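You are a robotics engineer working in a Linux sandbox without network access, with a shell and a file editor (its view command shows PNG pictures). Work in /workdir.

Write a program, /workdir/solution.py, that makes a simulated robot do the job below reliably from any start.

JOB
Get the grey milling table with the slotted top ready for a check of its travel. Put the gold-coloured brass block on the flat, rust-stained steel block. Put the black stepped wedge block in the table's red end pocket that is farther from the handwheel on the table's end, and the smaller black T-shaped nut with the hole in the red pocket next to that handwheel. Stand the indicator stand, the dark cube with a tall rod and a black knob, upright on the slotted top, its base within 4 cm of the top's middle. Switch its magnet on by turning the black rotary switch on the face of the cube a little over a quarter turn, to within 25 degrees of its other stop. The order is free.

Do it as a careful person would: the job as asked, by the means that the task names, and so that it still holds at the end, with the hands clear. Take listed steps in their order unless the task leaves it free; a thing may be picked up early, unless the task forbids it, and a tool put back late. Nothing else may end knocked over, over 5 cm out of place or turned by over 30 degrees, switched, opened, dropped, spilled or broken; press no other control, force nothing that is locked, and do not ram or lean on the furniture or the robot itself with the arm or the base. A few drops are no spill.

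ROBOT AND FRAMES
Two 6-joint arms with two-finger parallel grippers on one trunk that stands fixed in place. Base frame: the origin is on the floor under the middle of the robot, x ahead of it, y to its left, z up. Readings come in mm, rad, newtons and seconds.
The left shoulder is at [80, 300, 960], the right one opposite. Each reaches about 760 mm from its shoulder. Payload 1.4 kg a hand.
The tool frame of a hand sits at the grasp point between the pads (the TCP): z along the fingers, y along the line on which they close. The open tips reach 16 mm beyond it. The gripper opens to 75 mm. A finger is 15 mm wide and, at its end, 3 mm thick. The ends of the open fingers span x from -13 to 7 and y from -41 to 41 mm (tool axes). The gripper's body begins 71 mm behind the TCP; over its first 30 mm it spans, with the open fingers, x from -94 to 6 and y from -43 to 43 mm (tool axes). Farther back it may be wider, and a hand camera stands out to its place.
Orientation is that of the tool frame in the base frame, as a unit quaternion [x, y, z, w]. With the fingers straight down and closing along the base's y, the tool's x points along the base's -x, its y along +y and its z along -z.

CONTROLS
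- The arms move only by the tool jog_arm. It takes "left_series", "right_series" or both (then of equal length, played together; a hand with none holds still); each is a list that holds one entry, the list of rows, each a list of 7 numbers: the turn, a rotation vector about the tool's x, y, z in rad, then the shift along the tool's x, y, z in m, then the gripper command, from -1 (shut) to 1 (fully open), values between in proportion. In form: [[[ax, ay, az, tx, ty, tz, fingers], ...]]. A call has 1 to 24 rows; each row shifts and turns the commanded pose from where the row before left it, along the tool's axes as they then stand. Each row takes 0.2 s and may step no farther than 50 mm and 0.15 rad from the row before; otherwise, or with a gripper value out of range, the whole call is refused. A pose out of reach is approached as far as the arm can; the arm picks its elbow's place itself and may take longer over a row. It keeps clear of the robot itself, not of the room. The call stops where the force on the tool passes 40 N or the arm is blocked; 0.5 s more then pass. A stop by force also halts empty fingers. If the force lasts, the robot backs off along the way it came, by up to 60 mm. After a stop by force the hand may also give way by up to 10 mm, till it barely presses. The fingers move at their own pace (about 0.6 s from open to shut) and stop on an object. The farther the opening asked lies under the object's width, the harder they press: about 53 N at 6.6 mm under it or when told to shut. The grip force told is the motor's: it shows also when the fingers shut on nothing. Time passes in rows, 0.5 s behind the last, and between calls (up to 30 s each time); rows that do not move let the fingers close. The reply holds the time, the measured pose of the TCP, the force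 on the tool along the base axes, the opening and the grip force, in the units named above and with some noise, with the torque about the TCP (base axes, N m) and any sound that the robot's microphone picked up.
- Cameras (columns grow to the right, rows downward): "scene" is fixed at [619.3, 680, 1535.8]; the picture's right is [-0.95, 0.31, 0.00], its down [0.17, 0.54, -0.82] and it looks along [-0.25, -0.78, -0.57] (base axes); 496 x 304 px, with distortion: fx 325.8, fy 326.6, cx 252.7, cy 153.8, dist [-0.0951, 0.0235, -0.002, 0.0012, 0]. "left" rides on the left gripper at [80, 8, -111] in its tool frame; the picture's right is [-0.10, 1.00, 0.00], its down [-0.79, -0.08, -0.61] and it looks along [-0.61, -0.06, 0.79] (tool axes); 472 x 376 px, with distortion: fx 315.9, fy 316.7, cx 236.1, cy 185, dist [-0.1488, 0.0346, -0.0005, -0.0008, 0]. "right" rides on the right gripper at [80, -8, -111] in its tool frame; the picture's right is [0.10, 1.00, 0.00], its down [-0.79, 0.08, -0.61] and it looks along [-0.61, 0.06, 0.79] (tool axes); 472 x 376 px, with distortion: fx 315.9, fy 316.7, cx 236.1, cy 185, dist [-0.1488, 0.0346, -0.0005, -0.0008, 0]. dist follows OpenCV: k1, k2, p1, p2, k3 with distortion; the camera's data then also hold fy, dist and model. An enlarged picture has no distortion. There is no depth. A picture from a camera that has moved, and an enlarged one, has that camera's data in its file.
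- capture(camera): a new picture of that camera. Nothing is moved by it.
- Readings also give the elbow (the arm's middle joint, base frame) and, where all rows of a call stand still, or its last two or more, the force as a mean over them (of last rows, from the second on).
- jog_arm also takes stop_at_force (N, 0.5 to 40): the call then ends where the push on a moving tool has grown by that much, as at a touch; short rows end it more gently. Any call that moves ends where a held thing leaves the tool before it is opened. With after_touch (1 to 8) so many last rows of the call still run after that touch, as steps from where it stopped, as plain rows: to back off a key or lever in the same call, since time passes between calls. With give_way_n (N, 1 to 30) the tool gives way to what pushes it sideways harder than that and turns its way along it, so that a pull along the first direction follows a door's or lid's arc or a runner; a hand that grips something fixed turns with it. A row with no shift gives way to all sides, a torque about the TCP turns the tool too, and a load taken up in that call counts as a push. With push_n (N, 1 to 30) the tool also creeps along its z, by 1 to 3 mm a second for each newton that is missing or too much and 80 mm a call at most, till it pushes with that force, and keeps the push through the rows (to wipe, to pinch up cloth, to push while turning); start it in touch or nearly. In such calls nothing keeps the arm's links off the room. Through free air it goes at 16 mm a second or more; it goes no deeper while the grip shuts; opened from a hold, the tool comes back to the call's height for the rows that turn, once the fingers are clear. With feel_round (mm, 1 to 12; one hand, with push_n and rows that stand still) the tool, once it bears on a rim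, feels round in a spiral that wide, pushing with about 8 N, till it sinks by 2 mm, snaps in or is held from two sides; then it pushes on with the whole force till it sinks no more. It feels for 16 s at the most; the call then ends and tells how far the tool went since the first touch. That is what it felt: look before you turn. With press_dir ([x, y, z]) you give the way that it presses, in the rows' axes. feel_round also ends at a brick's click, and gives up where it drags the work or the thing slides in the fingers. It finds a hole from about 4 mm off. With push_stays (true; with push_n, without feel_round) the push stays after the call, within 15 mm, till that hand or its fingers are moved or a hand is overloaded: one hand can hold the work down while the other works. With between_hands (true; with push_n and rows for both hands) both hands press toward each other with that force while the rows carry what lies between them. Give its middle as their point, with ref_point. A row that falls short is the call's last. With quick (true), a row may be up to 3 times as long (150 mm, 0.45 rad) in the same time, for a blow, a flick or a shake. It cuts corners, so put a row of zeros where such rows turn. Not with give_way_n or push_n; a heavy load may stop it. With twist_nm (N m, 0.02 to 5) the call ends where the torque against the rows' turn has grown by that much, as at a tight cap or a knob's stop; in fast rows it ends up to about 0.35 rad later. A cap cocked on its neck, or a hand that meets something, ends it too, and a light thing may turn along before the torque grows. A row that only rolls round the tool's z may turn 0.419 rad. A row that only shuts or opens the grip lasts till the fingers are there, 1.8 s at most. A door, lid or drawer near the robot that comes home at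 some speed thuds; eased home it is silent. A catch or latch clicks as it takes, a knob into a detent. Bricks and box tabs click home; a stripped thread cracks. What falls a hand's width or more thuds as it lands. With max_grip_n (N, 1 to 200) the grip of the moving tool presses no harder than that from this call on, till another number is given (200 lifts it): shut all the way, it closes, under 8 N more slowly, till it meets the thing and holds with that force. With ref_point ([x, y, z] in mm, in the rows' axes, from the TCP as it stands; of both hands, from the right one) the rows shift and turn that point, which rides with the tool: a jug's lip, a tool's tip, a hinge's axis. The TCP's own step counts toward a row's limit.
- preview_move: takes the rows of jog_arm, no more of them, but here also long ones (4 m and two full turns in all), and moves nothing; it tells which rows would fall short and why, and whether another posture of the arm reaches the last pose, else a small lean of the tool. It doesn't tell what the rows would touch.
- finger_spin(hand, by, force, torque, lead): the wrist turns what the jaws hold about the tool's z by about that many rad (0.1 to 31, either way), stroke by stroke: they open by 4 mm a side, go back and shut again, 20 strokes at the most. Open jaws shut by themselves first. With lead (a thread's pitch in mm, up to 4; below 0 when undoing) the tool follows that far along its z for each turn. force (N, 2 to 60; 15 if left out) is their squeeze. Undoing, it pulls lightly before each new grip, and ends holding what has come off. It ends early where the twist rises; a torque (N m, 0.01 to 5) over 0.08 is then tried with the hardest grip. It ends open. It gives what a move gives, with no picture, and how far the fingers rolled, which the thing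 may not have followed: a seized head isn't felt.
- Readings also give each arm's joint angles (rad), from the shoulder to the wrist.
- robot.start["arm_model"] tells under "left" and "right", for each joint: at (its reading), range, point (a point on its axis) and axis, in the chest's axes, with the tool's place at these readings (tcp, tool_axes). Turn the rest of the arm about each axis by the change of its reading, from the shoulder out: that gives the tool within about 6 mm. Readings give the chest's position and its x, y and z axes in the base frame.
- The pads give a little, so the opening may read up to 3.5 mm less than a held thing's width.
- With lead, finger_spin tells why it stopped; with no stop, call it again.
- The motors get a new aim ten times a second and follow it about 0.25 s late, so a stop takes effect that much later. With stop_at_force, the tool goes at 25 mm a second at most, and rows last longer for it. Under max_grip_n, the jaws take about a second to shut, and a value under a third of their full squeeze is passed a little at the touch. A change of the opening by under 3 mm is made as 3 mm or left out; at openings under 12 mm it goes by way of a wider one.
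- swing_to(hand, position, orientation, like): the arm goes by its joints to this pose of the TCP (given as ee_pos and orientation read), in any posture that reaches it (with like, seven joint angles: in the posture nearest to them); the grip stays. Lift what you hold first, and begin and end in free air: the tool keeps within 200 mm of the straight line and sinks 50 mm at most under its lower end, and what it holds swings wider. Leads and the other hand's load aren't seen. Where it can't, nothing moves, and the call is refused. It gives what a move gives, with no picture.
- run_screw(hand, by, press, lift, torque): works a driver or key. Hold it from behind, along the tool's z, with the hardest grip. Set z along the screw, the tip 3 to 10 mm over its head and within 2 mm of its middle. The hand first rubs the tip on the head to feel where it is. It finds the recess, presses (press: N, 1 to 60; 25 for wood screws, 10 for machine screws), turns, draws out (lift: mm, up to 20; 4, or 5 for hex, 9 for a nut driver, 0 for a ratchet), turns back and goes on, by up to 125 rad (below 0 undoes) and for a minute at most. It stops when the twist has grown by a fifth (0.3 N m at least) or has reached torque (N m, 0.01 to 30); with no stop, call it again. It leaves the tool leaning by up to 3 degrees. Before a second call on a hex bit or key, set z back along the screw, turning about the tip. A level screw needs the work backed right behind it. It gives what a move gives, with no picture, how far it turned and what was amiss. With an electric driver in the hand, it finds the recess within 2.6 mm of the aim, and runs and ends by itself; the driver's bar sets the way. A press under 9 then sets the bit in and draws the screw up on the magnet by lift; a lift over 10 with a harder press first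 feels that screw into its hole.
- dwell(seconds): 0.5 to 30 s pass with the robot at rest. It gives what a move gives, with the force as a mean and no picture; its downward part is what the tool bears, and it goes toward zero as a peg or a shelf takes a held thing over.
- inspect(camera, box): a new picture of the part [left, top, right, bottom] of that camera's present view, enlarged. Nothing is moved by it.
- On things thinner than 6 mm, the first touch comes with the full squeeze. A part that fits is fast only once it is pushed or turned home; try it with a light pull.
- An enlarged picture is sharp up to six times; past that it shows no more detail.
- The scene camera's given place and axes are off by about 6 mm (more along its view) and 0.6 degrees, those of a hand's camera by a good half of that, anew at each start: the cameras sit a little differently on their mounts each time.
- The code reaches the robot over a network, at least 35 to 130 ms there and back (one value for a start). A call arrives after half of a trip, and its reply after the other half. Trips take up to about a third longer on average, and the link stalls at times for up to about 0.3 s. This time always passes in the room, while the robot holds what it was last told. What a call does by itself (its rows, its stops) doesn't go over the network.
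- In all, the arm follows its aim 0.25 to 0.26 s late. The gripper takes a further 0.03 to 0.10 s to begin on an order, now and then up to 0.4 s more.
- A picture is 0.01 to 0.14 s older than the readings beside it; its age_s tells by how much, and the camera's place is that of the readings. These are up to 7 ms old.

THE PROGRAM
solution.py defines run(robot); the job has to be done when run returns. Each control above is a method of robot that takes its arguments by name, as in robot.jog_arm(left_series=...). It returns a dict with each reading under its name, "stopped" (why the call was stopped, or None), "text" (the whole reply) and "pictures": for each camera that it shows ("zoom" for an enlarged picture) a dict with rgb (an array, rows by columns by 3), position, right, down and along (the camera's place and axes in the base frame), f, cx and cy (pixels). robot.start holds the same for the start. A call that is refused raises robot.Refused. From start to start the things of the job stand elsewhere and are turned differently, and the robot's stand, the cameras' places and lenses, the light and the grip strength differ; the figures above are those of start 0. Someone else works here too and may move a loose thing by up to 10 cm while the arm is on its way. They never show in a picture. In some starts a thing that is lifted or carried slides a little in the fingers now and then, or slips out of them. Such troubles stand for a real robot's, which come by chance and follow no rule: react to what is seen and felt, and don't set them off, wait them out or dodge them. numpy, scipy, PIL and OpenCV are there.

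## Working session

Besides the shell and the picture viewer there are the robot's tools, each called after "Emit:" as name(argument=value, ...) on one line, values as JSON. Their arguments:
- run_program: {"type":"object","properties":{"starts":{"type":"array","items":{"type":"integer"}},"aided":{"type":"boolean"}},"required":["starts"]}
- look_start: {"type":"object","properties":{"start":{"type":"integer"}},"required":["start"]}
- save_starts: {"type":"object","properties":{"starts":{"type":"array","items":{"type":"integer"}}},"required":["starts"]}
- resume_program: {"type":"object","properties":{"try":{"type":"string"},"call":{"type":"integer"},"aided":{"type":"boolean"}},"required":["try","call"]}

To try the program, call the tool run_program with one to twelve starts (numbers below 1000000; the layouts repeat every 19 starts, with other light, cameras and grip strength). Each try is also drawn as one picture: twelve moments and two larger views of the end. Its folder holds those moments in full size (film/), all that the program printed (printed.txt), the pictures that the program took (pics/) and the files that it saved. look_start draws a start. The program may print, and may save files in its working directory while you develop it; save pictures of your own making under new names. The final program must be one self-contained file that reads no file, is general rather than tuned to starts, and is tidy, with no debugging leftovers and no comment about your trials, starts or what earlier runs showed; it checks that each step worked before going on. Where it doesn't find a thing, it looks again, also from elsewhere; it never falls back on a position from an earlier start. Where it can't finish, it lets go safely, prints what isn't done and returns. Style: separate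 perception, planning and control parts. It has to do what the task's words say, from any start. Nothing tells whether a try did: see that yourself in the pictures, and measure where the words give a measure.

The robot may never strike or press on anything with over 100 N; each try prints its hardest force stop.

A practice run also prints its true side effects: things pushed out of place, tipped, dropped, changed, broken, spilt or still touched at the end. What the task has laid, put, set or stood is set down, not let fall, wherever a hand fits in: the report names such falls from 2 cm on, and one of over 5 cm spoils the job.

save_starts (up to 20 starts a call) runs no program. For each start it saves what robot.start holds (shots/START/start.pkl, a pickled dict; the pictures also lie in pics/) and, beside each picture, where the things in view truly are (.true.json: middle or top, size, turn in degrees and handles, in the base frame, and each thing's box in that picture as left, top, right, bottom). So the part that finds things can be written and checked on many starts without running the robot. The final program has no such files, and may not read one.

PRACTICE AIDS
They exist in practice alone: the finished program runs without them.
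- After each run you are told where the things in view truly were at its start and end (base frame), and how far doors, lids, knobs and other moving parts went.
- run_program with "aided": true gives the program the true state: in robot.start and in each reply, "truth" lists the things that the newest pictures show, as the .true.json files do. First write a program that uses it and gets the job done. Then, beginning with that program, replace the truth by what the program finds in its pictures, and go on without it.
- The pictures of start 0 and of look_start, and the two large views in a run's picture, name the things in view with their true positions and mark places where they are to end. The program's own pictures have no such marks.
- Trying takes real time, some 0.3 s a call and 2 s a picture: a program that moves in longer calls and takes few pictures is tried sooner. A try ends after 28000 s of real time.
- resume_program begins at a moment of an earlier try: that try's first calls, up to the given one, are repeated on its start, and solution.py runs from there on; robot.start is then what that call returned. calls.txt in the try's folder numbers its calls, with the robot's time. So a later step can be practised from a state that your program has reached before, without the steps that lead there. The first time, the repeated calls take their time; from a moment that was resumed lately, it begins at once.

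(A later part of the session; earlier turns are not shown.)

```bash
cd /workdir/dev; cat p9_job.py
```

```text
# ---------------------------------------------------------------- planning: where things go

POCKET_LIFT = POCKET_DEPTH + 20


def site_of(scene, thing):
    return Site(thing.foot, lift=POCKET_LIFT if scene.sunken(thing.foot) else Site.lift)


def in_pocket(scene, thing, pocket):
    x, y, _ = place(inverse(scene.table), thing.foot[:3, 3])
    return abs(x) < POCKET_HALF - 5 and pocket[0] + 6 < y < pocket[1] - 6 and scene.sunken(thing.foot)


def pocket_sites(scene, thing, pocket):
    sites = []
    for x, yaw, aslant in grid((0, -25, 25, -48, 48), (0, 90, 180, 270), (0, -10, 10, -20, 20)):
        foot = level_pose(x, np.mean(pocket), -POCKET_DEPTH, (yaw + aslant) * DEG)
        slack = np.ptp(pocket) - np.ptp(thing.corners(foot @ thing.rest)[:, 1])
        if slack > 4:
            sites.append(Site(scene.table @ foot, abs(x) / 80 + 12 / slack, POCKET_LIFT))
    return sites


def on_steel(scene, foot):
    x, y, z = place(inverse(scene.steel.frame), foot[:3, 3])
    return abs(x) < 20 and abs(y) < 13 and abs(z - STEEL_HEIGHT) < 5


def steel_sites(scene):
    sites = []
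    for yaw in np.arange(0, 360, 15) * DEG:
        foot = level_pose(0, 0, STEEL_HEIGHT, yaw)
        overhang = (np.abs(scene.brass.corners(foot @ scene.brass.rest)[:, :2]) - (35, 25)).max()
        sites.append(Site(scene.steel.frame @ foot, max(overhang + 6, 0) / 6))
    return sites


def stand_in_place(scene):
    offset = place(inverse(scene.table), scene.stand.foot[:3, 3]) - SLOTTED_MIDDLE
    return np.hypot(*offset[:2]) < (38 if scene.magnet_on else 30) and abs(offset[2]) < 5


def stand_sites(scene, hands):
    """Places near the top's middle, turned so that a hand can work the switch."""
    offsets = [0 * X, *[18 * turn(Z * angle)[0] for angle in np.arange(0, 360, 45) * DEG]]
    feet = np.array([scene.table @ level_pose(*SLOTTED_MIDDLE + offset, yaw)
                     for offset in offsets for yaw in np.arange(0, 360, 10) * DEG])
    blocks = obstacles(scene, scene.stand)
    costs = np.min([switch_costs(hand.arm, feet, blocks).min(1) for hand in hands], 0).reshape(len(offsets), -1)
    costs = np.max([np.roll(costs, step, 1) for step in (-1, 0, 1)], 0).ravel()
    costs += np.linalg.norm(place(inverse(scene.table), feet[:, :3, 3]) - SLOTTED_MIDDLE, axis=1) / 25
    return [Site(foot, cost) for foot, cost in zip(feet, costs) if np.isfinite(cost)]


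def stopovers(scene, thing):
    """Free places on the top where a thing can be set down to be taken anew."""
    across = (0,) if thing is scene.stand else (-25.5, 25.5)
    sites = [Site(scene.table @ level_pose(x, y, 0, yaw), 1.0)
             for x, y, yaw in grid(across, np.arange(-130, 131, 65), np.arange(0, 360, 20) * DEG)]
    return vacant(thing, sites, loose_blocks(scene, thing))


def asides(scene, thing, goals):
    """Stopovers that leave the top's middle free; the nearer to the goals the better."""
    middle, goal = place(scene.table, SLOTTED_MIDDLE), np.mean([site.foot[:3, 3] for site in goals], 0)
    return [Site(site.foot, np.linalg.norm(site.foot[:3, 3] - goal) / 100) for site in stopovers(scene, thing)
            if np.linalg.norm(site.foot[:3, 3] - middle) > 110]


def loose_blocks(scene, *spared):
    return [block for other in scene.others(None) if other not in spared
            for block in blocks_of(other, other.frame, 6.0 if other is scene.stand else 2.0)]


def obstacles(scene, thing):
    """All that is in the way but the thing."""
    return furniture(scene.table) + loose_blocks(scene, thing)


def travel_obstacles(scene, load):
    """The obstacles, the cluttered parts of the bench, and the places where things not yet found may be."""
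    boxes = [((-150, 600, -100), (900, 1200, -20)), ((190, -300, -100), (900, 1200, 60))]
    for thing in scene.things:
        if thing.frame is None and thing is not load:
            boxes.append(((-150, 215, -100), (190, 600, 130)) if thing is scene.stand else
                         ((-150, 225, -100), (190, 600, -75)) if thing is scene.steel else
                         ((-85, -225, 0), (85, 225, 30)))
    return obstacles(scene, load) + [Block(scene.table, *box) for box in boxes]


def park_pose(hand):
    """Swung outward, clear of the bench and of the fixed camera's view."""
    outward = 1 if hand.side == "left" else -1
    return from_polar(hand.arm, (outward * 55 * DEG, 225, hand.nominal.base[2] + 130, 0, 25 * DEG, 0))


def viewpoints(scene, hand, target, count):
    """Free, unlike poses from which the hand's camera looks at the target from well above."""
    random = np.random.default_rng(0)
    polar = to_polar(hand.arm, pose(target, FINGERS_DOWN)) * [1, 1, 1, 0, 0, 0]
    polar = polar + random.uniform((-0.6, -260, 0, -0.7, 0, 0), (0.6, -20, 0, 0.7, 0.9, 0), (3000, 6))
    polar[:, 2] = max(scene.table[2, 3], target[2]) + random.uniform(60, 150, len(polar))
    tools = from_polar(hand.arm, polar)
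    cameras = tools @ hand.mount
    sight = np.einsum("nij,ni->nj", cameras[:, :3, :3], target - cameras[:, :3, 3])
    aside = np.linalg.norm(unit(sight) - unit(np.array([0, -0.25, 1])), axis=1)
    costs = 8 * aside + np.linalg.norm(sight, axis=1) / 150 + 2 * polar[:, 4]
    joints, room = hand.arm.solve(tools)
    usable = np.flatnonzero((room > 0.2) & (aside < 0.4))
    usable = usable[clearance(hand.arm, joints[usable], hand_balls(FULL_OPENING), travel_obstacles(scene, None)) > 30]
    chosen = []
    for index in usable[np.argsort(costs[usable])]:
        if len(chosen) < count and all(np.linalg.norm(joints[index] - joints[other]) > 0.5 for other in chosen):
            chosen.append(index)
    return tools[chosen]


def lifting_way(scene, thing, origin):
    """The poses of the thing's foot by which it is lifted, first out from under what overhangs it."""
    rise = origin.lift + TABLE_HEIGHT * (thing is scene.stand and scene.level(origin.foot) < -50)
    shift = way_out(thing, origin.foot, rise, obstacles(scene, thing))
    sliding = [shifted(origin.foot, Z * 2), shifted(origin.foot, Z * 2 + shift)] if shift.any() else []
    return [*sliding, shifted(origin.foot, shift + Z * origin.lift)]


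def heaving_commands(scene, hand, origin, site, most_rows):
    """The commands by which a hand takes up its heavy load, carries it well clear of all, and sets it down."""
    thing, tool, margin = hand.load, hand.grasp.tool, Z * 20
    rising = [foot @ tool for foot in (origin.foot, *lifting_way(scene, thing, origin))]
    rising.append(shifted(rising[-1], margin))
    sinking = [shifted(site.foot @ tool, Z * site.lift + margin), site.foot @ tool]
    balls = np.vstack([hand_balls(hand.grasp.width), load_balls(thing, hand.held) + [0, 0, 0, 15]])
    path = plan_path(hand.arm, rising[-1], sinking[0], balls, travel_obstacles(scene, thing), True)
    commands = hand.commands_for(rising[:1]) + hand.commands_for(rising[:1] * 40, 1.0)
    commands += hand.commands_for(straight_lines(rising, 4) + polar_line(hand.arm, path, 4) + straight_lines(sinking, 4))
    commands = thinned(commands + hand.commands_for(sinking[1:] * 40, 0.0))
    if len(commands) > most_rows:
        raise Failure(f"the way of the {thing.name} is too long for one move")
    return commands


def has_paths(scene, thing, origin, leg):
    """Whether there are free paths to the grasp and on to the site."""
    hand, grasp = copy.copy(leg.hand), leg.grasp
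    hand.load, hand.grasp, hand.opening = thing, grasp, grasp.width
    try:
        plan_path(hand.arm, hand.aim, approach(origin.foot @ grasp.taking, origin.lift)[0], hand_balls(grasp.opening),
                  travel_obstacles(scene, None), False)
        if thing is scene.stand:
            heaving_commands(scene, hand, origin, leg.site, MOST_ROWS - 2)
        else:
            plan_path(hand.arm, lifting_way(scene, thing, origin)[-1] @ grasp.tool,
                      shifted(leg.site.foot, Z * leg.site.lift) @ grasp.tool, hand.balls(),
                      travel_obstacles(scene, thing), True)
    except Failure:
        return False
    return True


def next_leg(scene, hands, thing, goals, spare):
    origin = site_of(scene, thing)
    goals = vacant(thing, goals, loose_blocks(scene, thing, scene.steel))
    legs = plan_legs(thing, hands, origin, goals, stopovers(scene, thing), obstacles(scene, thing), spare)
    return next((leg for leg in legs[:3] + legs[3:30:3] if has_paths(scene, thing, origin, leg)), None)


# ---------------------------------------------------------------- control: moving, looking and searching

class Moved(Failure):
    """A thing is not where the plan took it to be; its new place is known."""


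class Worker:
    """The robot's skills: free moves, looks, taking, setting down and turning the switch."""

    def __init__(self, robot):
        self.scene = Scene(robot)
        self.hands = [Hand(robot, side) for side in ("left", "right")]
        self.parked, self.calibrated = set(), set()

    def route(self, hand, tool, jaws):
        hand.withdraw()
        balls = hand.balls() if jaws is None else np.vstack([hand.balls(), hand_balls(jaws)])
        waypoints = plan_path(hand.arm, hand.aim, tool, balls, travel_obstacles(self.scene, hand.load), bool(hand.load))
        hand.jaws = hand.jaws if jaws is None else jaws
        hand.travel(waypoints, 22 if hand.load else 30)

    def park(self, hand):
        if hand not in self.parked:
            self.route(hand, park_pose(hand), FULL_OPENING)
            self.parked.add(hand)

    def go(self, hand, tool, jaws=None):
        """Takes the hand there by a free path, with the other hand out of the way."""
        for other in self.hands:
            if other is not hand:
                self.park(other)
        self.parked.discard(hand)
        self.route(hand, tool, jaws)

    def leave_start(self):
        """Both hands go up and back, and then aside; nothing is known of the bench yet."""
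        for hand in self.hands:
            start, parked = to_polar(hand.arm, hand.aim), to_polar(hand.arm, park_pose(hand))
            raised = np.array([start[0], start[1] - 25, max(start[2], parked[2] - 60), 0, 15 * DEG, 0])
            hand.jaws = FULL_OPENING
            hand.travel(np.array([start, raised, [start[0], *parked[1:]], parked]), 30)
            self.parked.add(hand)

    def calibrate(self, hand):
        """Looks at the table from two poses before the hand comes near anything."""
        ends, seen = place(self.scene.table, [(0, 150, 0), (0, -150, 0)]), 0
        for tool in viewpoints(self.scene, hand, ends[np.linalg.norm(ends - hand.arm.base, axis=1).argmin()], 6):
            self.go(hand, tool, FULL_OPENING)
            seen += hand.look(self.scene)[1]
            if seen == 2:
                return self.calibrated.add(hand)
        raise Failure(f"the {hand.side} camera does not make out the table")

    def watch(self, hand, thing, tolerance):
        """Looks at the thing again; it has to be about where it was."""
        before = thing.frame
        view = hand.look_at(self.scene, thing)
        change = difference(thing.frame, before)
        if np.linalg.norm(change[:3]) > tolerance or abs(change[5]) > 15 * DEG:
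            raise Moved(f"the {thing.name} has moved")
        return view

    def look_over(self, thing, areas):
        """Searches the areas with the hands' cameras."""
        best = NOTHING
        for area in areas:
            middle = area.frame[:3, 3]
            hand = min(self.hands, key=lambda hand: np.linalg.norm(hand.arm.base - middle))
            if hand not in self.calibrated:
                self.calibrate(hand)
            for tool in viewpoints(self.scene, hand, middle, 1):
                self.go(hand, tool, FULL_OPENING)
                best = better(best, best_sighting(self.scene, hand.look(self.scene)[0], thing, thing.rests, area))
            if best.quality > SURE:
                break
        return best

    def scan(self, thing, areas):
        """Searches the areas with the fixed camera."""
        for hand in self.hands:
            self.park(hand)
        return self.scene.search(thing, areas)

    def survey(self):
        """Checks that the things are where they were last seen, and searches for those that are not."""
        scene = self.scene
        for hand in self.hands:
            self.park(hand)
        scene.pictures = {}
        if scene.table is None:
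            scene.table = scene.camera.find_table()
        lost, last = {}, {thing: thing.foot for thing in scene.others(None)}
        for thing in scene.things:
            sighting = scene.examine(thing, thing.frame, thing.rest) if thing in last else NOTHING
            thing.frame = sighting.frame if sighting.quality > LIKELY else None
            if thing.frame is None:
                lost[thing] = NOTHING
        for search, kind in ((self.scan, 0), (self.look_over, 0), (self.scan, 1), (self.look_over, 1)):
            for thing in [thing for thing in lost if lost[thing].quality < SURE]:
                areas = scene.areas(thing)[kind]
                if thing in last:
                    areas.sort(key=lambda area: np.linalg.norm(area.frame[:3, 3] - last[thing][:3, 3]))
                lost[thing] = better(lost[thing], search(thing, areas))
                if lost[thing].quality > (SURE if kind else LIKELY):
                    thing.frame, thing.rest = lost[thing].frame, lost[thing].rest

    # Taking and setting down

    def take(self, hand, thing, grasp):
        lift = site_of(self.scene, thing).lift
        self.go(hand, approach(thing.foot @ grasp.taking, lift)[0], grasp.opening)
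        self.watch(hand, thing, 12)
        off, above = approach(thing.foot @ grasp.taking, lift)
        hand.settle(off, 4)
        hand.way_back = [above, off]
        hand.line(above)
        self.watch(hand, thing, 6)
        hand.line(thing.foot @ grasp.taking)
        hand.settle(thing.foot @ grasp.taking)
        thing.frame = thing.foot @ level_pose(0, 0, 0, grasp.skew) @ thing.rest
        hand.set_jaws(0)
        if abs(hand.opening - grasp.width) > 8:
            hand.set_jaws(grasp.opening)
            grasp.grip.cost += 1
            raise Failure(f"the grip on the {thing.name} missed")
        offset = place(inverse(thing.foot @ grasp.tool), hand.tool[:3, 3]) * [1, 0, 1]
        hand.load, hand.grasp = thing, Grasp(grasp.tool @ pose(offset), grasp.grip, hand.opening + 0.7, grasp.opening)

    def check_load(self, hand):
        if hand.load and hand.opening < 5:
            thing, hand.load, hand.borne = hand.load, None, 0.0
            raise Failure(f"the {thing.name} slipped out")

    def lift(self, hand):
        thing = hand.load
        tools = [foot @ hand.grasp.tool for foot in lifting_way(self.scene, thing, site_of(self.scene, thing))]
        thing.frame, hand.way_back = None, tools[-1:]
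        hand.follow([hand.aim] * int(1 + thing.weight), borne=1.0)
        for tool in tools:
            hand.line(tool, 10 if tool is tools[-1] else 4)
            self.check_load(hand)
            hand.settle(tool, 4)
        hand.way_back = []

    def lower(self, hand, site):
        """Lowers the load on to the site; tells whether it got all the way down."""
        tool = site.foot @ hand.grasp.tool
        hand.way_back = [shifted(tool, Z * site.lift)]
        hand.settle(hand.way_back[0], 2)
        hand.line(shifted(tool, Z * 4), 6)
        if hand.tool[2, 3] > tool[2, 3] + 12:
            return False
        hand.settle(shifted(tool, Z * 4), 2.5)
        hand.follow([shifted(tool, Z * z) for z in np.linspace(2, -4, 3 + int(hand.load.weight))], borne=0.0)
        self.check_load(hand)
        return hand.tool[2, 3] < tool[2, 3] + 8

    def release(self, hand, site):
        """Opens the jaws as far as there is room, and backs away."""
        thing, tool = hand.load, site.foot @ hand.grasp.tool
        roomy = [opening for opening in (hand.grasp.opening, hand.grasp.width + 10)
                 if gaps(tool[None], hand_balls(opening), obstacles(self.scene, thing))[0] > 0]
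        thing.frame, hand.load = site.foot @ thing.rest, None
        hand.trim, hand.way_back = np.zeros(6), list(approach(tool, site.lift)[::-1])
        hand.set_jaws(max([*roomy, hand.grasp.release]))
        if hand.opening < hand.jaws - 2:
            hand.set_jaws(hand.opening)
        hand.withdraw()

    def set_down(self, hand, site):
        scene, thing = self.scene, hand.load
        self.go(hand, shifted(site.foot, Z * site.lift) @ hand.grasp.tool)
        for _ in range(3):
            self.check_load(hand)
            if scene.steel.frame is not None and on_steel(scene, site.foot):
                on_top = inverse(scene.steel.frame) @ site.foot
                hand.look_at(scene, scene.steel)
                site = Site(scene.steel.frame @ on_top)
            else:
                hand.look(scene)
            if self.lower(hand, site):
                self.release(hand, site)
                return hand.look_at(scene, thing)
            hand.withdraw()
        raise Failure(f"the {thing.name} does not go all the way down")

    def heave(self, hand, site):
        """Carries the stand in one slow move: under its weight the arm hangs too far below its command to halt."""
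        scene, thing = self.scene, hand.load
        commands = heaving_commands(scene, hand, site_of(scene, thing), site, MOST_ROWS)
        thing.frame, hand.way_back = None, []
        hand.send(commands, stop_at_force=40)
        self.check_load(hand)
        reached = hand.tool @ inverse(hand.grasp.tool)
        self.release(hand, Site(level_pose(*reached[:2, 3], site.foot[2, 3], yaw_of(reached))))
        hand.look_at(scene, thing)

    def put_aside(self, hand):
        """Sets the load down at the nearest free place on the top."""
        scene = self.scene
        sites = stopovers(scene, hand.load)
        costs = site_costs(hand.arm, [hand.grasp], sites, obstacles(scene, hand.load), False)[0]
        costs += [np.linalg.norm(difference(site.foot @ hand.grasp.tool, hand.aim) / np.repeat([100, 1], 3)) for site in sites]
        if not np.isfinite(costs.min()):
            raise Failure(f"there is no room for the {hand.load.name}")
        self.set_down(hand, sites[costs.argmin()])

    # The switch

    def look_at_switch(self, hand):
        scene, stand = self.scene, self.scene.stand
        turned, frame, support = fit_switch(hand.look_at(scene, stand), stand.frame)
        if support < LIKELY:
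            raise Failure("the switch cannot be made out")
        scene.switch_turned, stand.frame, stand.shape = turned, frame, stand_shape(turned)

    def turn_switch(self, hand, grasp):
        scene = self.scene

        def tool(turned, back=0.0):
            return blade_pose(scene.stand.frame, turned) @ grasp @ pose(-Z * back)

        self.go(hand, tool(scene.switch_turned, 35), 50)
        self.look_at_switch(hand)
        hand.way_back = [tool(scene.switch_turned, 35)]
        hand.line(tool(scene.switch_turned, 18))
        self.look_at_switch(hand)
        turned, hand.jaws = scene.switch_turned, SWITCH_OPENING
        hand.settle(tool(turned, 18), 2.5)
        hand.line(tool(turned), 4)
        hand.settle(tool(turned))
        hand.set_jaws(0)
        for angle in np.linspace(turned, SWITCH_TRAVEL, 5)[1:]:
            hand.way_back = [tool(angle, 30)]
            hand.follow([tool(part) for part in np.linspace(turned, angle, 7)[1:]])
            hand.settle(tool(angle), 3)
            turned = angle
        scene.switch_turned, scene.stand.shape = turned, stand_shape(turned)
        hand.set_jaws(SWITCH_OPENING)
        hand.withdraw()
        hand.set_jaws(50)
        self.look_at_switch(hand)


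# ---------------------------------------------------------------- control: the job

@dataclass
class Step:
    words: str
    needs: list        # the things that have to be found for it; the first is the one to be worked on
    done: object
    goals: object = None


class Job:
    MOST_FAILURES, MOST_ROUNDS = 4, 40

    def __init__(self, robot):
        self.worker = Worker(robot)
        self.scene = scene = self.worker.scene
        nut, wedge, brass, stand = scene.nut, scene.wedge, scene.brass, scene.stand
        self.steps = [
            Step("the nut in the pocket next to the handwheel", [nut],
                 lambda: in_pocket(scene, nut, NEAR_POCKET), lambda: pocket_sites(scene, nut, NEAR_POCKET)),
            Step("the wedge in the pocket farther from the handwheel", [wedge],
                 lambda: in_pocket(scene, wedge, FAR_POCKET), lambda: pocket_sites(scene, wedge, FAR_POCKET)),
            Step("the brass block on the steel block", [brass, scene.steel],
                 lambda: on_steel(scene, brass.foot), lambda: steel_sites(scene)),
            Step("the stand in the middle of the top", [stand],
                 lambda: stand_in_place(scene), lambda: stand_sites(scene, self.worker.hands)),
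            Step("the magnet switched on", [stand], lambda: scene.switch_turned > SWITCH_TRAVEL - 15 * DEG)]

    def open_steps(self):
        return [step for step in self.steps if any(thing.frame is None for thing in step.needs) or not step.done()]

    def bring(self, thing, goals, spare):
        """Does one leg of the thing's way, if there is one."""
        worker = self.worker
        if thing is self.scene.stand and self.scene.magnet_on:
            return False
        leg = next_leg(self.scene, worker.hands, thing, goals, spare)
        if leg and leg.hand not in worker.calibrated:
            worker.calibrate(leg.hand)
        elif leg:
            worker.take(leg.hand, thing, leg.grasp)
            if thing is self.scene.stand:
                worker.heave(leg.hand, leg.site)
            else:
                worker.lift(leg.hand)
                worker.set_down(leg.hand, leg.site)
        return leg is not None

    def switch_on(self, spare):
        """Turns the switch; where no hand reaches it, the stand is set anew."""
        worker, scene = self.worker, self.scene
        costs = np.array([switch_costs(hand.arm, scene.stand.frame[None], obstacles(scene, scene.stand))[0]
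                          for hand in worker.hands])
        if not np.isfinite(costs.min()):
            return self.bring(scene.stand, stand_sites(scene, worker.hands), spare)
        which, tilt = np.unravel_index(costs.argmin(), costs.shape)
        if worker.hands[which] in worker.calibrated:
            worker.turn_switch(worker.hands[which], switch_grasp(SWITCH_TILTS[tilt]))
        else:
            worker.calibrate(worker.hands[which])
        return True

    def try_step(self, step, spare):
        if step.goals is None:
            return stand_in_place(self.scene) and self.switch_on(spare)
        return self.bring(step.needs[0], step.goals(), spare)

    def make_room(self, step, spare):
        """Takes the step's thing out of the top's middle, so that the stand can go there first."""
        scene, thing = self.scene, step.needs[0]
        in_the_way = np.linalg.norm(thing.foot[:3, 3] - place(scene.table, SLOTTED_MIDDLE)) < 100
        return thing is not scene.stand and in_the_way and self.bring(thing, asides(scene, thing, step.goals()), spare)

    def advance(self):
        """Does one part of the first open step that can be worked on."""
        steps = [step for step in self.open_steps() if all(thing.frame is not None for thing in step.needs)]
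        if not any(attempt(step, spare) for attempt in (self.try_step, self.make_room)
                   for step in steps for spare in (28, 10)):
            raise Failure("no open step can be worked on")

    def recover(self):
        """Frees the hands and takes them clear of their work."""
        for hand in self.worker.hands:
            if hand.load:
                hand.set_jaws(0)
                if hand.opening < 5:
                    hand.load, hand.borne = None, 0.0
            elif hand.jaws < hand.opening - 3:
                hand.set_jaws(hand.opening + 10)
            if hand.load is self.scene.stand:
                hand.borne = 0.0
                self.worker.release(hand, Site(hand.tool @ inverse(hand.grasp.tool)))
                self.scene.stand.frame = None
            hand.withdraw()
            if hand.load:
                self.worker.put_aside(hand)

    def work(self):
        self.worker.leave_start()
        failures, surveyed = 0, False
        for _ in range(self.MOST_ROUNDS):
            try:
                if not surveyed or not self.open_steps():
                    self.recover()
                    self.worker.survey()
                    surveyed = True
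                    if not self.open_steps():
                        return
                self.advance()
            except Moved as failure:
                print(f"Planning anew: {failure}.")
            except Failure as failure:
                print(f"Looking anew: {failure}.")
                failures, surveyed = failures + 1, False
                if failures == self.MOST_FAILURES:
                    return


def run(robot):
    job = Job(robot)
    job.work()
    for step in job.open_steps():
        print(f"Not done: {step.words}.")
```

```bash
cd /workdir/dev; cat p6_arm.py p8_hand.py
```

```text
# ---------------------------------------------------------------- planning: the arm

JOINTS = [0, 1, 3, 4, 5, 6]     # the third of the seven readings belongs to no joint
STRAIGHT = np.array([0, 0, np.pi / 2, 0, np.pi / 2, 0])    # upper arm up, the rest pointing ahead


def rotate_about(axis, angles):
    cross = np.cross(np.eye(3), axis)
    return (np.eye(3) + np.sin(angles)[..., None, None] * cross
            + (1 - np.cos(angles))[..., None, None] * (cross @ cross))


class Arm:
    """Kinematics of one arm. All methods take single values or stacks of them."""

    def __init__(self, start, side):
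        self.footing, self.offsets = np.eye(4), np.zeros(6)
        model = start["arm_model"][side]
        chest = pose(start["chest position"], np.transpose(start["chest axes"]))
        self.limits = np.array(model["range"])[JOINTS]
        self.at = np.array(model["at"])[JOINTS]
        self.points = place(chest, np.array(model["point"])[JOINTS])
        self.axes = unit(np.array(model["axis"])[JOINTS] @ chest[:3, :3].T)
        self.tool = chest @ pose(model["tcp"], Rotation.from_matrix(np.transpose(model["tool_axes"])).as_matrix())
        self.tool, self.points, self.axes = self.chain(STRAIGHT)
        self.at = STRAIGHT
        self.base = self.points[0]
        self.wrist = np.array([self.points[4, 0], *self.points[5, 1:]])
        self.wrist_in_tool = place(inverse(self.tool), self.wrist)
        self.senses = np.sign([self.axes[0, 2], 1, 1, 1, self.axes[4, 2], self.axes[5, 0]])

    def corrected(self, errors):
        """This arm with its foot nudged by errors[:6] and errors[6:] added to its joint readings."""
        arm = copy.copy(self)
        arm.footing, arm.offsets = nudged(pose(self.base), errors[:6]) @ pose(-self.base), errors[6:]
        return arm

    def chain(self, joints):
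        """The tool's pose, and each joint's point and axis."""
        joints = np.asarray(joints, float) + self.offsets
        rotation = np.broadcast_to(self.footing[:3, :3], (*joints.shape[:-1], 3, 3))
        offset = np.broadcast_to(self.footing[:3, 3], (*joints.shape[:-1], 3))
        points, axes = [], []
        for i, (point, axis) in enumerate(zip(self.points, self.axes)):
            points.append(rotation @ point + offset)
            axes.append(rotation @ axis)
            rotation = rotation @ rotate_about(axis, joints[..., i] - self.at[i])
            offset = points[-1] - rotation @ point
        tool = np.zeros((*joints.shape[:-1], 4, 4))
        tool[..., :3, :3] = rotation @ self.tool[:3, :3]
        tool[..., :3, 3] = rotation @ self.tool[:3, 3] + offset
        tool[..., 3, 3] = 1
        return tool, np.stack(points, -2), np.stack(axes, -2)

    def forward(self, joints):
        return self.chain(joints)[0]

    def solve(self, tool):
        """Elbow-up joint angles for the pose, and the room (rad) left to the nearest joint limit."""
        tool = inverse(self.footing) @ tool
        x_axis, z_axis = tool[..., :3, 0], tool[..., :3, 2]
        wrist = tool[..., :3, :3] @ self.wrist_in_tool + tool[..., :3, 3] - self.base
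        swing = np.arctan2(wrist[..., 1], wrist[..., 0])
        outward = np.stack([np.cos(swing), np.sin(swing), 0 * swing], -1)
        pitch = np.arctan2(-z_axis[..., 2], (z_axis * outward).sum(-1))
        bend = np.arcsin(np.clip((z_axis * np.cross(Z, outward)).sum(-1), -1, 1))
        below = -np.sin(pitch)[..., None] * outward - np.cos(pitch)[..., None] * Z
        roll = np.arctan2((np.cross(below, x_axis) * z_axis).sum(-1), (below * x_axis).sum(-1))
        shoulder, elbow, knuckle = ((point - self.base) @ [1, 0, 1j] for point in self.points[1:4])
        goal = ((wrist * outward).sum(-1) + 1j * wrist[..., 2] - shoulder
                - (self.wrist[0] - self.points[3, 0]) * np.exp(-1j * pitch))
        upper, fore = elbow - shoulder, knuckle - elbow
        cosine = (abs(goal) ** 2 - abs(upper) ** 2 - abs(fore) ** 2) / (2 * abs(upper) * abs(fore))
        flex = np.arccos(np.clip(cosine, -1, 1))
        lean = np.angle(upper) - np.angle(goal / (abs(upper) + abs(fore) * np.exp(-1j * flex)))
        fold = flex - np.angle(upper / fore)
        angles = np.stack([swing, wrap(lean), fold, pitch - wrap(lean) - fold, bend, roll], -1)
        joints = STRAIGHT + self.senses * angles - self.offsets
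        room = np.minimum(joints - self.limits[:, 0], self.limits[:, 1] - joints).min(-1)
        return joints, np.minimum(room, np.where(cosine < 1, 0.5 * (flex - 0.15), 1 - cosine))


FINGERS_DOWN = np.diag([-1.0, 1.0, -1.0])


def tool_axes(heading, tilt, lean=0.0):
    """The fingers tilt from straight down toward the heading, the camera trailing; lean slopes the jaws."""
    heading, tilt, lean = np.broadcast_arrays(heading, tilt, lean)
    return rotate_about(Z, heading) @ rotate_about(X, lean) @ rotate_about(-Y, tilt) @ FINGERS_DOWN


def to_polar(arm, tool):
    """Bearing, radius and height about the arm's foot, heading from the bearing, tilt and lean."""
    x, y = tool[:2, 3] - arm.base[:2]
    heading, lean, pitch = Rotation.from_matrix(tool[:3, :3] @ FINGERS_DOWN).as_euler("ZXY")
    bearing = np.arctan2(y, x)
    return np.array([bearing, np.hypot(x, y), tool[2, 3], wrap(heading - bearing), -pitch, lean])


def from_polar(arm, polar):
    bearing, radius, height, heading, tilt, lean = np.moveaxis(np.asarray(polar, float), -1, 0)
    tool = np.tile(np.eye(4), (*bearing.shape, 1, 1))
    tool[..., :3, :3] = tool_axes(bearing + heading, tilt, lean)
    tool[..., :3, 3] = np.stack([arm.base[0] + radius * np.cos(bearing),
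                                 arm.base[1] + radius * np.sin(bearing), height], -1)
    return tool


# ---------------------------------------------------------------- planning: clearance

def finger_balls():
    """Balls (x, y from the pad, z, radius) that fill a finger."""
    balls, z = [], 14.5
    while z > -58:
        low, high, thick = (np.interp(-z, -FINGER_CUTS[:, 0], FINGER_CUTS[:, i]) for i in (1, 2, 3))
        radius = thick / 2
        count = int((high - low - thick) / max(1.5 * radius, 5)) + 2
        balls += [(x, radius, z, radius) for x in np.linspace(low + radius, high - radius, count)]
        z -= max(1.3 * radius, 4)
    return np.array([*balls, *[(x, 16, -62, 12) for x in (-78, -58, -38, -18, 0)]])


FINGER_BALLS = finger_balls()
BODY_BALLS = np.array([*[(x, y, -82, 14) for x, y in grid(np.linspace(-82, -6, 5), (-31, -10, 10, 31))],
                       *[(-44, 0, z, 32) for z in (-110, -135, -160)], (-82, 0, -108, 20),
                       *[(x, 0, -120, 9) for x in np.arange(-5, 70, 12)], (86, 0, -120, 20)])


def hand_balls(opening):
    """Balls that fill the hand, with a margin that grows with the distance from the tips."""
    fingers = FINGER_BALLS + [0, opening / 2, 0, 0]
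    balls = np.vstack([fingers, fingers * [1, -1, 1, 1], BODY_BALLS])
    balls[:, 3] += 0.04 * np.hypot(balls[:, 0], balls[:, 2] - TIP)
    return balls


def load_balls(thing, frame):
    """Points all over the thing at that pose, as balls without a radius."""
    points = []
    for low, high in thing.boxes:
        lattice = grid(*[np.linspace(a, b, int((b - a) / 16) + 2) for a, b in zip(low, high)])
        points.append(lattice[(np.isclose(lattice, low) | np.isclose(lattice, high)).any(1)])
    points = place(frame, np.vstack(points))
    return np.c_[points, np.zeros(len(points))]


def arm_balls(arm, joints):
    """Balls round the forearm and the wrist motors, in the base frame."""
    _, points, axes = arm.chain(joints)
    motor = axes[..., 4, :] * arm.senses[4]
    centres = [points[..., 2, :] + part * (points[..., 3, :] - points[..., 2, :]) for part in np.linspace(0, 1, 7)]
    centres += [points[..., 4, :] + reach * motor for reach in (-35, 0, 25)]
    centres.append((points[..., 3, :] + points[..., 4, :]) / 2)
    return np.stack(centres, -2), np.array([45.0] * 7 + [38.0] * 4)


@dataclass
class Block:
    """A box that is in the way."""
    frame: np.ndarray
    low: tuple
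    high: tuple
    margin: float = 0.0

    def distance(self, points):
        beyond = (np.abs(place(inverse(self.frame), points) - np.add(self.low, self.high) / 2)
                  - np.subtract(self.high, self.low) / 2)
        outside = np.maximum(beyond, 0)
        inside = np.minimum(np.maximum(np.maximum(beyond[..., 0], beyond[..., 1]), beyond[..., 2]), 0)
        return np.sqrt(np.einsum("...i,...i", outside, outside)) + inside - self.margin


FAR_ENOUGH = 40.0


def gaps(frames, balls, blocks):
    """For each of a stack of frames, the least gap between the blocks and the balls that ride in it."""
    centres = balls[:, :3] @ np.swapaxes(frames[:, :3, :3], 1, 2) + frames[:, None, :3, 3]
    middle = (balls[:, :3].min(0) + balls[:, :3].max(0)) / 2
    radius = (np.linalg.norm(balls[:, :3] - middle, axis=1) + balls[:, 3]).max()
    middles, least = frames[:, :3, :3] @ middle + frames[:, :3, 3], np.full(len(frames), FAR_ENOUGH)
    for block in blocks:
        near = block.distance(middles) - radius < least
        least[near] = np.minimum(least[near], (block.distance(centres[near]) - balls[:, 3]).min(1))
    return least


def clearance(arm, joints, balls, blocks):
    """For each posture, the least gap between the blocks and the arm with these tool-frame balls."""
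    links, radii = arm_balls(arm, joints)
    return np.min([gaps(arm.forward(joints), balls, blocks),
                   *[(block.distance(links) - radii).min(1) for block in blocks]], 0)


def furniture(table):
    """The milling table with its slides, wheels and screws, and the bench under it."""
    bench = -TABLE_HEIGHT
    return [*[Block(table, low, high) for low, high in TABLE_BOXES],
            Block(table, (-150, -215, bench - 60), (900, 1200, bench)),
            Block(table, (-135, -130, bench), (135, 135, -42), 4),
            Block(table, (-115, -60, bench), (-80, 65, -17), 6),
            Block(table, (-185, -45, -112), (-110, 60, -22), 8),
            Block(table, (-240, 20, -95), (-170, 55, -62), 8),
            Block(table, (-55, -245, -50), (55, -220, -3), 1),
            Block(table, (-45, -300, -68), (45, -262, 22), 6),
            Block(table, (0, -360, -65), (35, -290, -35), 8)]


def blocks_of(thing, frame, margin=3.0):
    return [Block(frame, low, high, margin) for low, high in thing.boxes]


# ---------------------------------------------------------------- control: one hand

class Calibration:
    """A Kalman filter for the difference between a hand's read pose and its true one.

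    The errors are those of the arm's foot, of its joint readings, and a rest that belongs to the posture.
    """
    PRIOR = spreads([12] * 3, [0.6 * DEG] * 3, [2 * DEG] * 6, [1.3] * 3, [0.3 * DEG] * 3)

    def __init__(self, nominal):
        self.nominal = nominal
        self.errors, self.covariance = np.zeros(18), self.PRIOR.copy()
        self.posture = np.zeros(6)

    @property
    def arm(self):
        return self.nominal.corrected(self.errors[:12])

    def true_pose(self, reading, change=0.0):
        errors = self.errors + change
        return nudged(self.nominal.corrected(errors[:12]).forward(self.nominal.solve(reading)[0]), errors[12:])

    def joints_for(self, tool):
        """The joint readings at which the tool truly has that pose."""
        return self.arm.solve(nudged(tool, -self.errors[12:]))[0]

    def move_to(self, reading):
        """The part that belongs to the posture fades as the arm leaves it."""
        posture = self.nominal.solve(reading)[0]
        kept = np.repeat([1, np.exp(-np.linalg.norm(posture - self.posture) / 0.8 - 0.03)], [12, 6])
        self.errors = self.errors * kept
        self.covariance = self.covariance * np.outer(kept, kept) + self.PRIOR * (1 - kept ** 2)
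        self.posture = posture

    def slopes(self, reading, mount):
        frame, steps = self.true_pose(reading) @ mount, np.sqrt(self.PRIOR) / 100
        return np.stack([difference(self.true_pose(reading, step) @ mount, frame) / step.sum() for step in steps], 1)

    def doubt(self, reading, mount):
        """The covariance of the pose of something that is mounted on the tool."""
        slopes = self.slopes(reading, mount)
        return slopes @ self.covariance @ slopes.T

    def learn(self, reading, mount, fit):
        slopes, doubt = self.slopes(reading, mount), self.doubt(reading, mount)
        gain = self.covariance @ slopes.T @ np.linalg.inv(doubt)
        self.errors = self.errors + gain @ fit.parameters[:6]
        self.covariance = self.covariance - gain @ (doubt - fit.covariance[:6, :6]) @ gain.T


class Stopped(Failure):
    """The robot ended a move early."""


class Missing(Failure):
    def __init__(self, thing):
        super().__init__(f"the {thing.name} is not where it was")


# The joints are soft: each trails its command by its friction, and gives way to weight.
PLAY = np.array([0.25, 0.6, 0.5, 0.35, 0.33, 0.27]) * DEG
STIFFNESS = np.array([77, 77, 77, 9, 9, 9]) * 1000.0     # N mm a radian


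class Hand:
    """Moves one hand to true poses, and corrects its readings by what its camera sees."""

    def __init__(self, robot, side):
        self.robot, self.side = robot, side
        self.nominal = Arm(robot.start, side)
        self.calibration = Calibration(self.nominal)
        self.take_readings(robot.start)
        self.rest_here()
        self.jaws = self.opening
        self.mount = inverse(self.reading) @ View(robot.start["pictures"][side]).told
        self.mount_measured = False
        self.load, self.grasp = None, None
        self.borne = 0.0       # the share of the load's weight that the commands allow for
        self.way_back = []     # the poses by which the hand gets clear of its work

    @property
    def arm(self):
        return self.calibration.arm

    @property
    def tool(self):
        return self.calibration.true_pose(self.reading)

    @property
    def aim(self):
        return self.calibration.true_pose(self.nominal.forward(self.posture))

    @property
    def held(self):
        """The load's pose in the tool's frame."""
        return inverse(self.grasp.tool) @ self.load.rest

    def take_readings(self, reply):
        rotation = Rotation.from_quat(reply[f"{self.side}_orientation"]).as_matrix()
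        self.reading = pose(reply[f"{self.side}_ee_pos"], rotation)
        self.joints = self.nominal.solve(self.reading)[0]
        self.opening = reply[f"{self.side}_opening"]

    def rest_here(self):
        self.command, self.posture = self.reading, self.joints
        self.sense, self.trim = np.zeros((2, 6))     # each joint's last direction, and its learnt lead

    def send(self, commands, **options):
        rows, fingers = [], float(np.clip(2 * self.jaws / FULL_OPENING - 1, -1, 1))
        for command in commands:
            change = difference(command, self.command)
            count = int(row_share(change)) + 1
            for _ in range(count):
                step = inverse(self.command) @ nudged(self.command, change / count)
                rows.append([*turn_vector(step).tolist(), *(step[:3, 3] / 1000).tolist(), fingers])
                self.command = nudged(self.command, change / count)
        for first in range(0, len(rows), MOST_ROWS):
            reply = self.robot.jog_arm(**{f"{self.side}_series": [rows[first:first + MOST_ROWS]]}, **options)
            self.take_readings(reply)
            if reply["stopped"]:
                self.rest_here()
                raise Stopped(f"the {self.side} hand {reply['stopped']}")

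    def sag(self):
        """By how much each joint's command has to lead for the weight of the load."""
        if not self.load:
            return np.zeros(6)
        tool, points, axes = self.nominal.chain(self.posture)
        levers = place(tool @ self.held, self.load.filling.mean(0)) - points
        return (axes * np.cross(levers, Z)).sum(1) * self.borne * self.load.weight / STIFFNESS

    def commands_for(self, tools, borne=None):
        """The commands that lead through the poses, while the share of the load that is borne goes to borne."""
        commands, shares = [], np.linspace(self.borne, self.borne if borne is None else borne, len(tools) + 1)
        for tool, self.borne in zip(tools, shares[1:]):
            posture = self.calibration.joints_for(tool)
            self.sense = np.clip(self.sense + (posture - self.posture) / (0.15 * DEG), -1, 1)
            self.posture = posture
            commands.append(self.nominal.forward(posture + PLAY * self.sense + self.trim + self.sag()))
        return commands

    def follow(self, tools, borne=None, **options):
        self.send(self.commands_for(tools, borne), **options)

    def line(self, tool, stride=10.0, **options):
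        self.follow(straight_line(self.aim, tool, stride), **options)

    def travel(self, waypoints, stride):
        self.trim = self.trim / 2
        self.follow(polar_line(self.arm, waypoints, stride))

    def settle(self, tool, tolerance=1.5):
        """Leads the commands, within a gentle limit, until the tool is truly there."""
        for _ in range(3):
            if np.linalg.norm(difference(tool, self.tool) * np.repeat([1, 50], 3)) < tolerance:
                return
            short, limit = self.posture - self.joints, 2 * PLAY + 0.5 * np.abs(self.sag())
            self.trim = np.clip(self.trim + short * np.where(short * self.sense > 0, 0.8, 0.4), -limit, limit)
            self.posture = self.joints
            self.follow([tool])

    def set_jaws(self, opening):
        self.jaws = opening
        self.send([self.command])

    def withdraw(self):
        way, self.way_back = self.way_back, []
        if way:
            self.follow(straight_lines([self.aim, *way], 10), borne=1.0 if self.load else 0.0)

    def balls(self):
        balls = hand_balls(self.opening)
        return np.vstack([balls, load_balls(self.load, self.held)]) if self.load else balls

    def picture(self):
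        """The camera's view, at the pose that the calibration expects."""
        view = View(self.robot.capture(camera=self.side)["pictures"][self.side])
        if not self.mount_measured and not self.load:
            mount = measure_mount(view, self.reading, self.opening)
            self.mount, self.mount_measured = self.mount if mount is None else mount, mount is not None
        self.calibration.move_to(self.reading)
        view.pose, view.fixtures = self.tool @ self.mount, hand_fixtures(self.mount, self.opening)
        if self.load:
            held = fit_load(view, self.load, self.held, self.mount)
            if held is not None:
                self.grasp.tool = self.load.rest @ inverse(held)
            view.fixtures.append((self.load.shape, inverse(self.mount) @ self.held))
        return view

    def doubt(self):
        return self.calibration.doubt(self.reading, self.mount)

    def learn(self, view, fit):
        self.calibration.learn(self.reading, self.mount, fit)
        view.pose = self.tool @ self.mount

    def look(self, scene):
        """Takes a picture and corrects the calibration by the table; tells whether the table showed."""
        view = self.picture()
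        fit = fit_camera(view, self.doubt(), scene.table, scene.blockers(None)[1:])
        if fit:
            self.learn(view, fit)
        return view, fit is not None

    def look_at(self, scene, thing):
        """Takes a picture and brings the thing's pose up to date from it."""
        view, _ = self.look(scene)
        fit, sighting = find_again(scene, view, self.doubt(), thing)
        if sighting.quality < LIKELY:
            raise Missing(thing)
        self.learn(view, fit)
        thing.frame = sighting.frame
        return view
```

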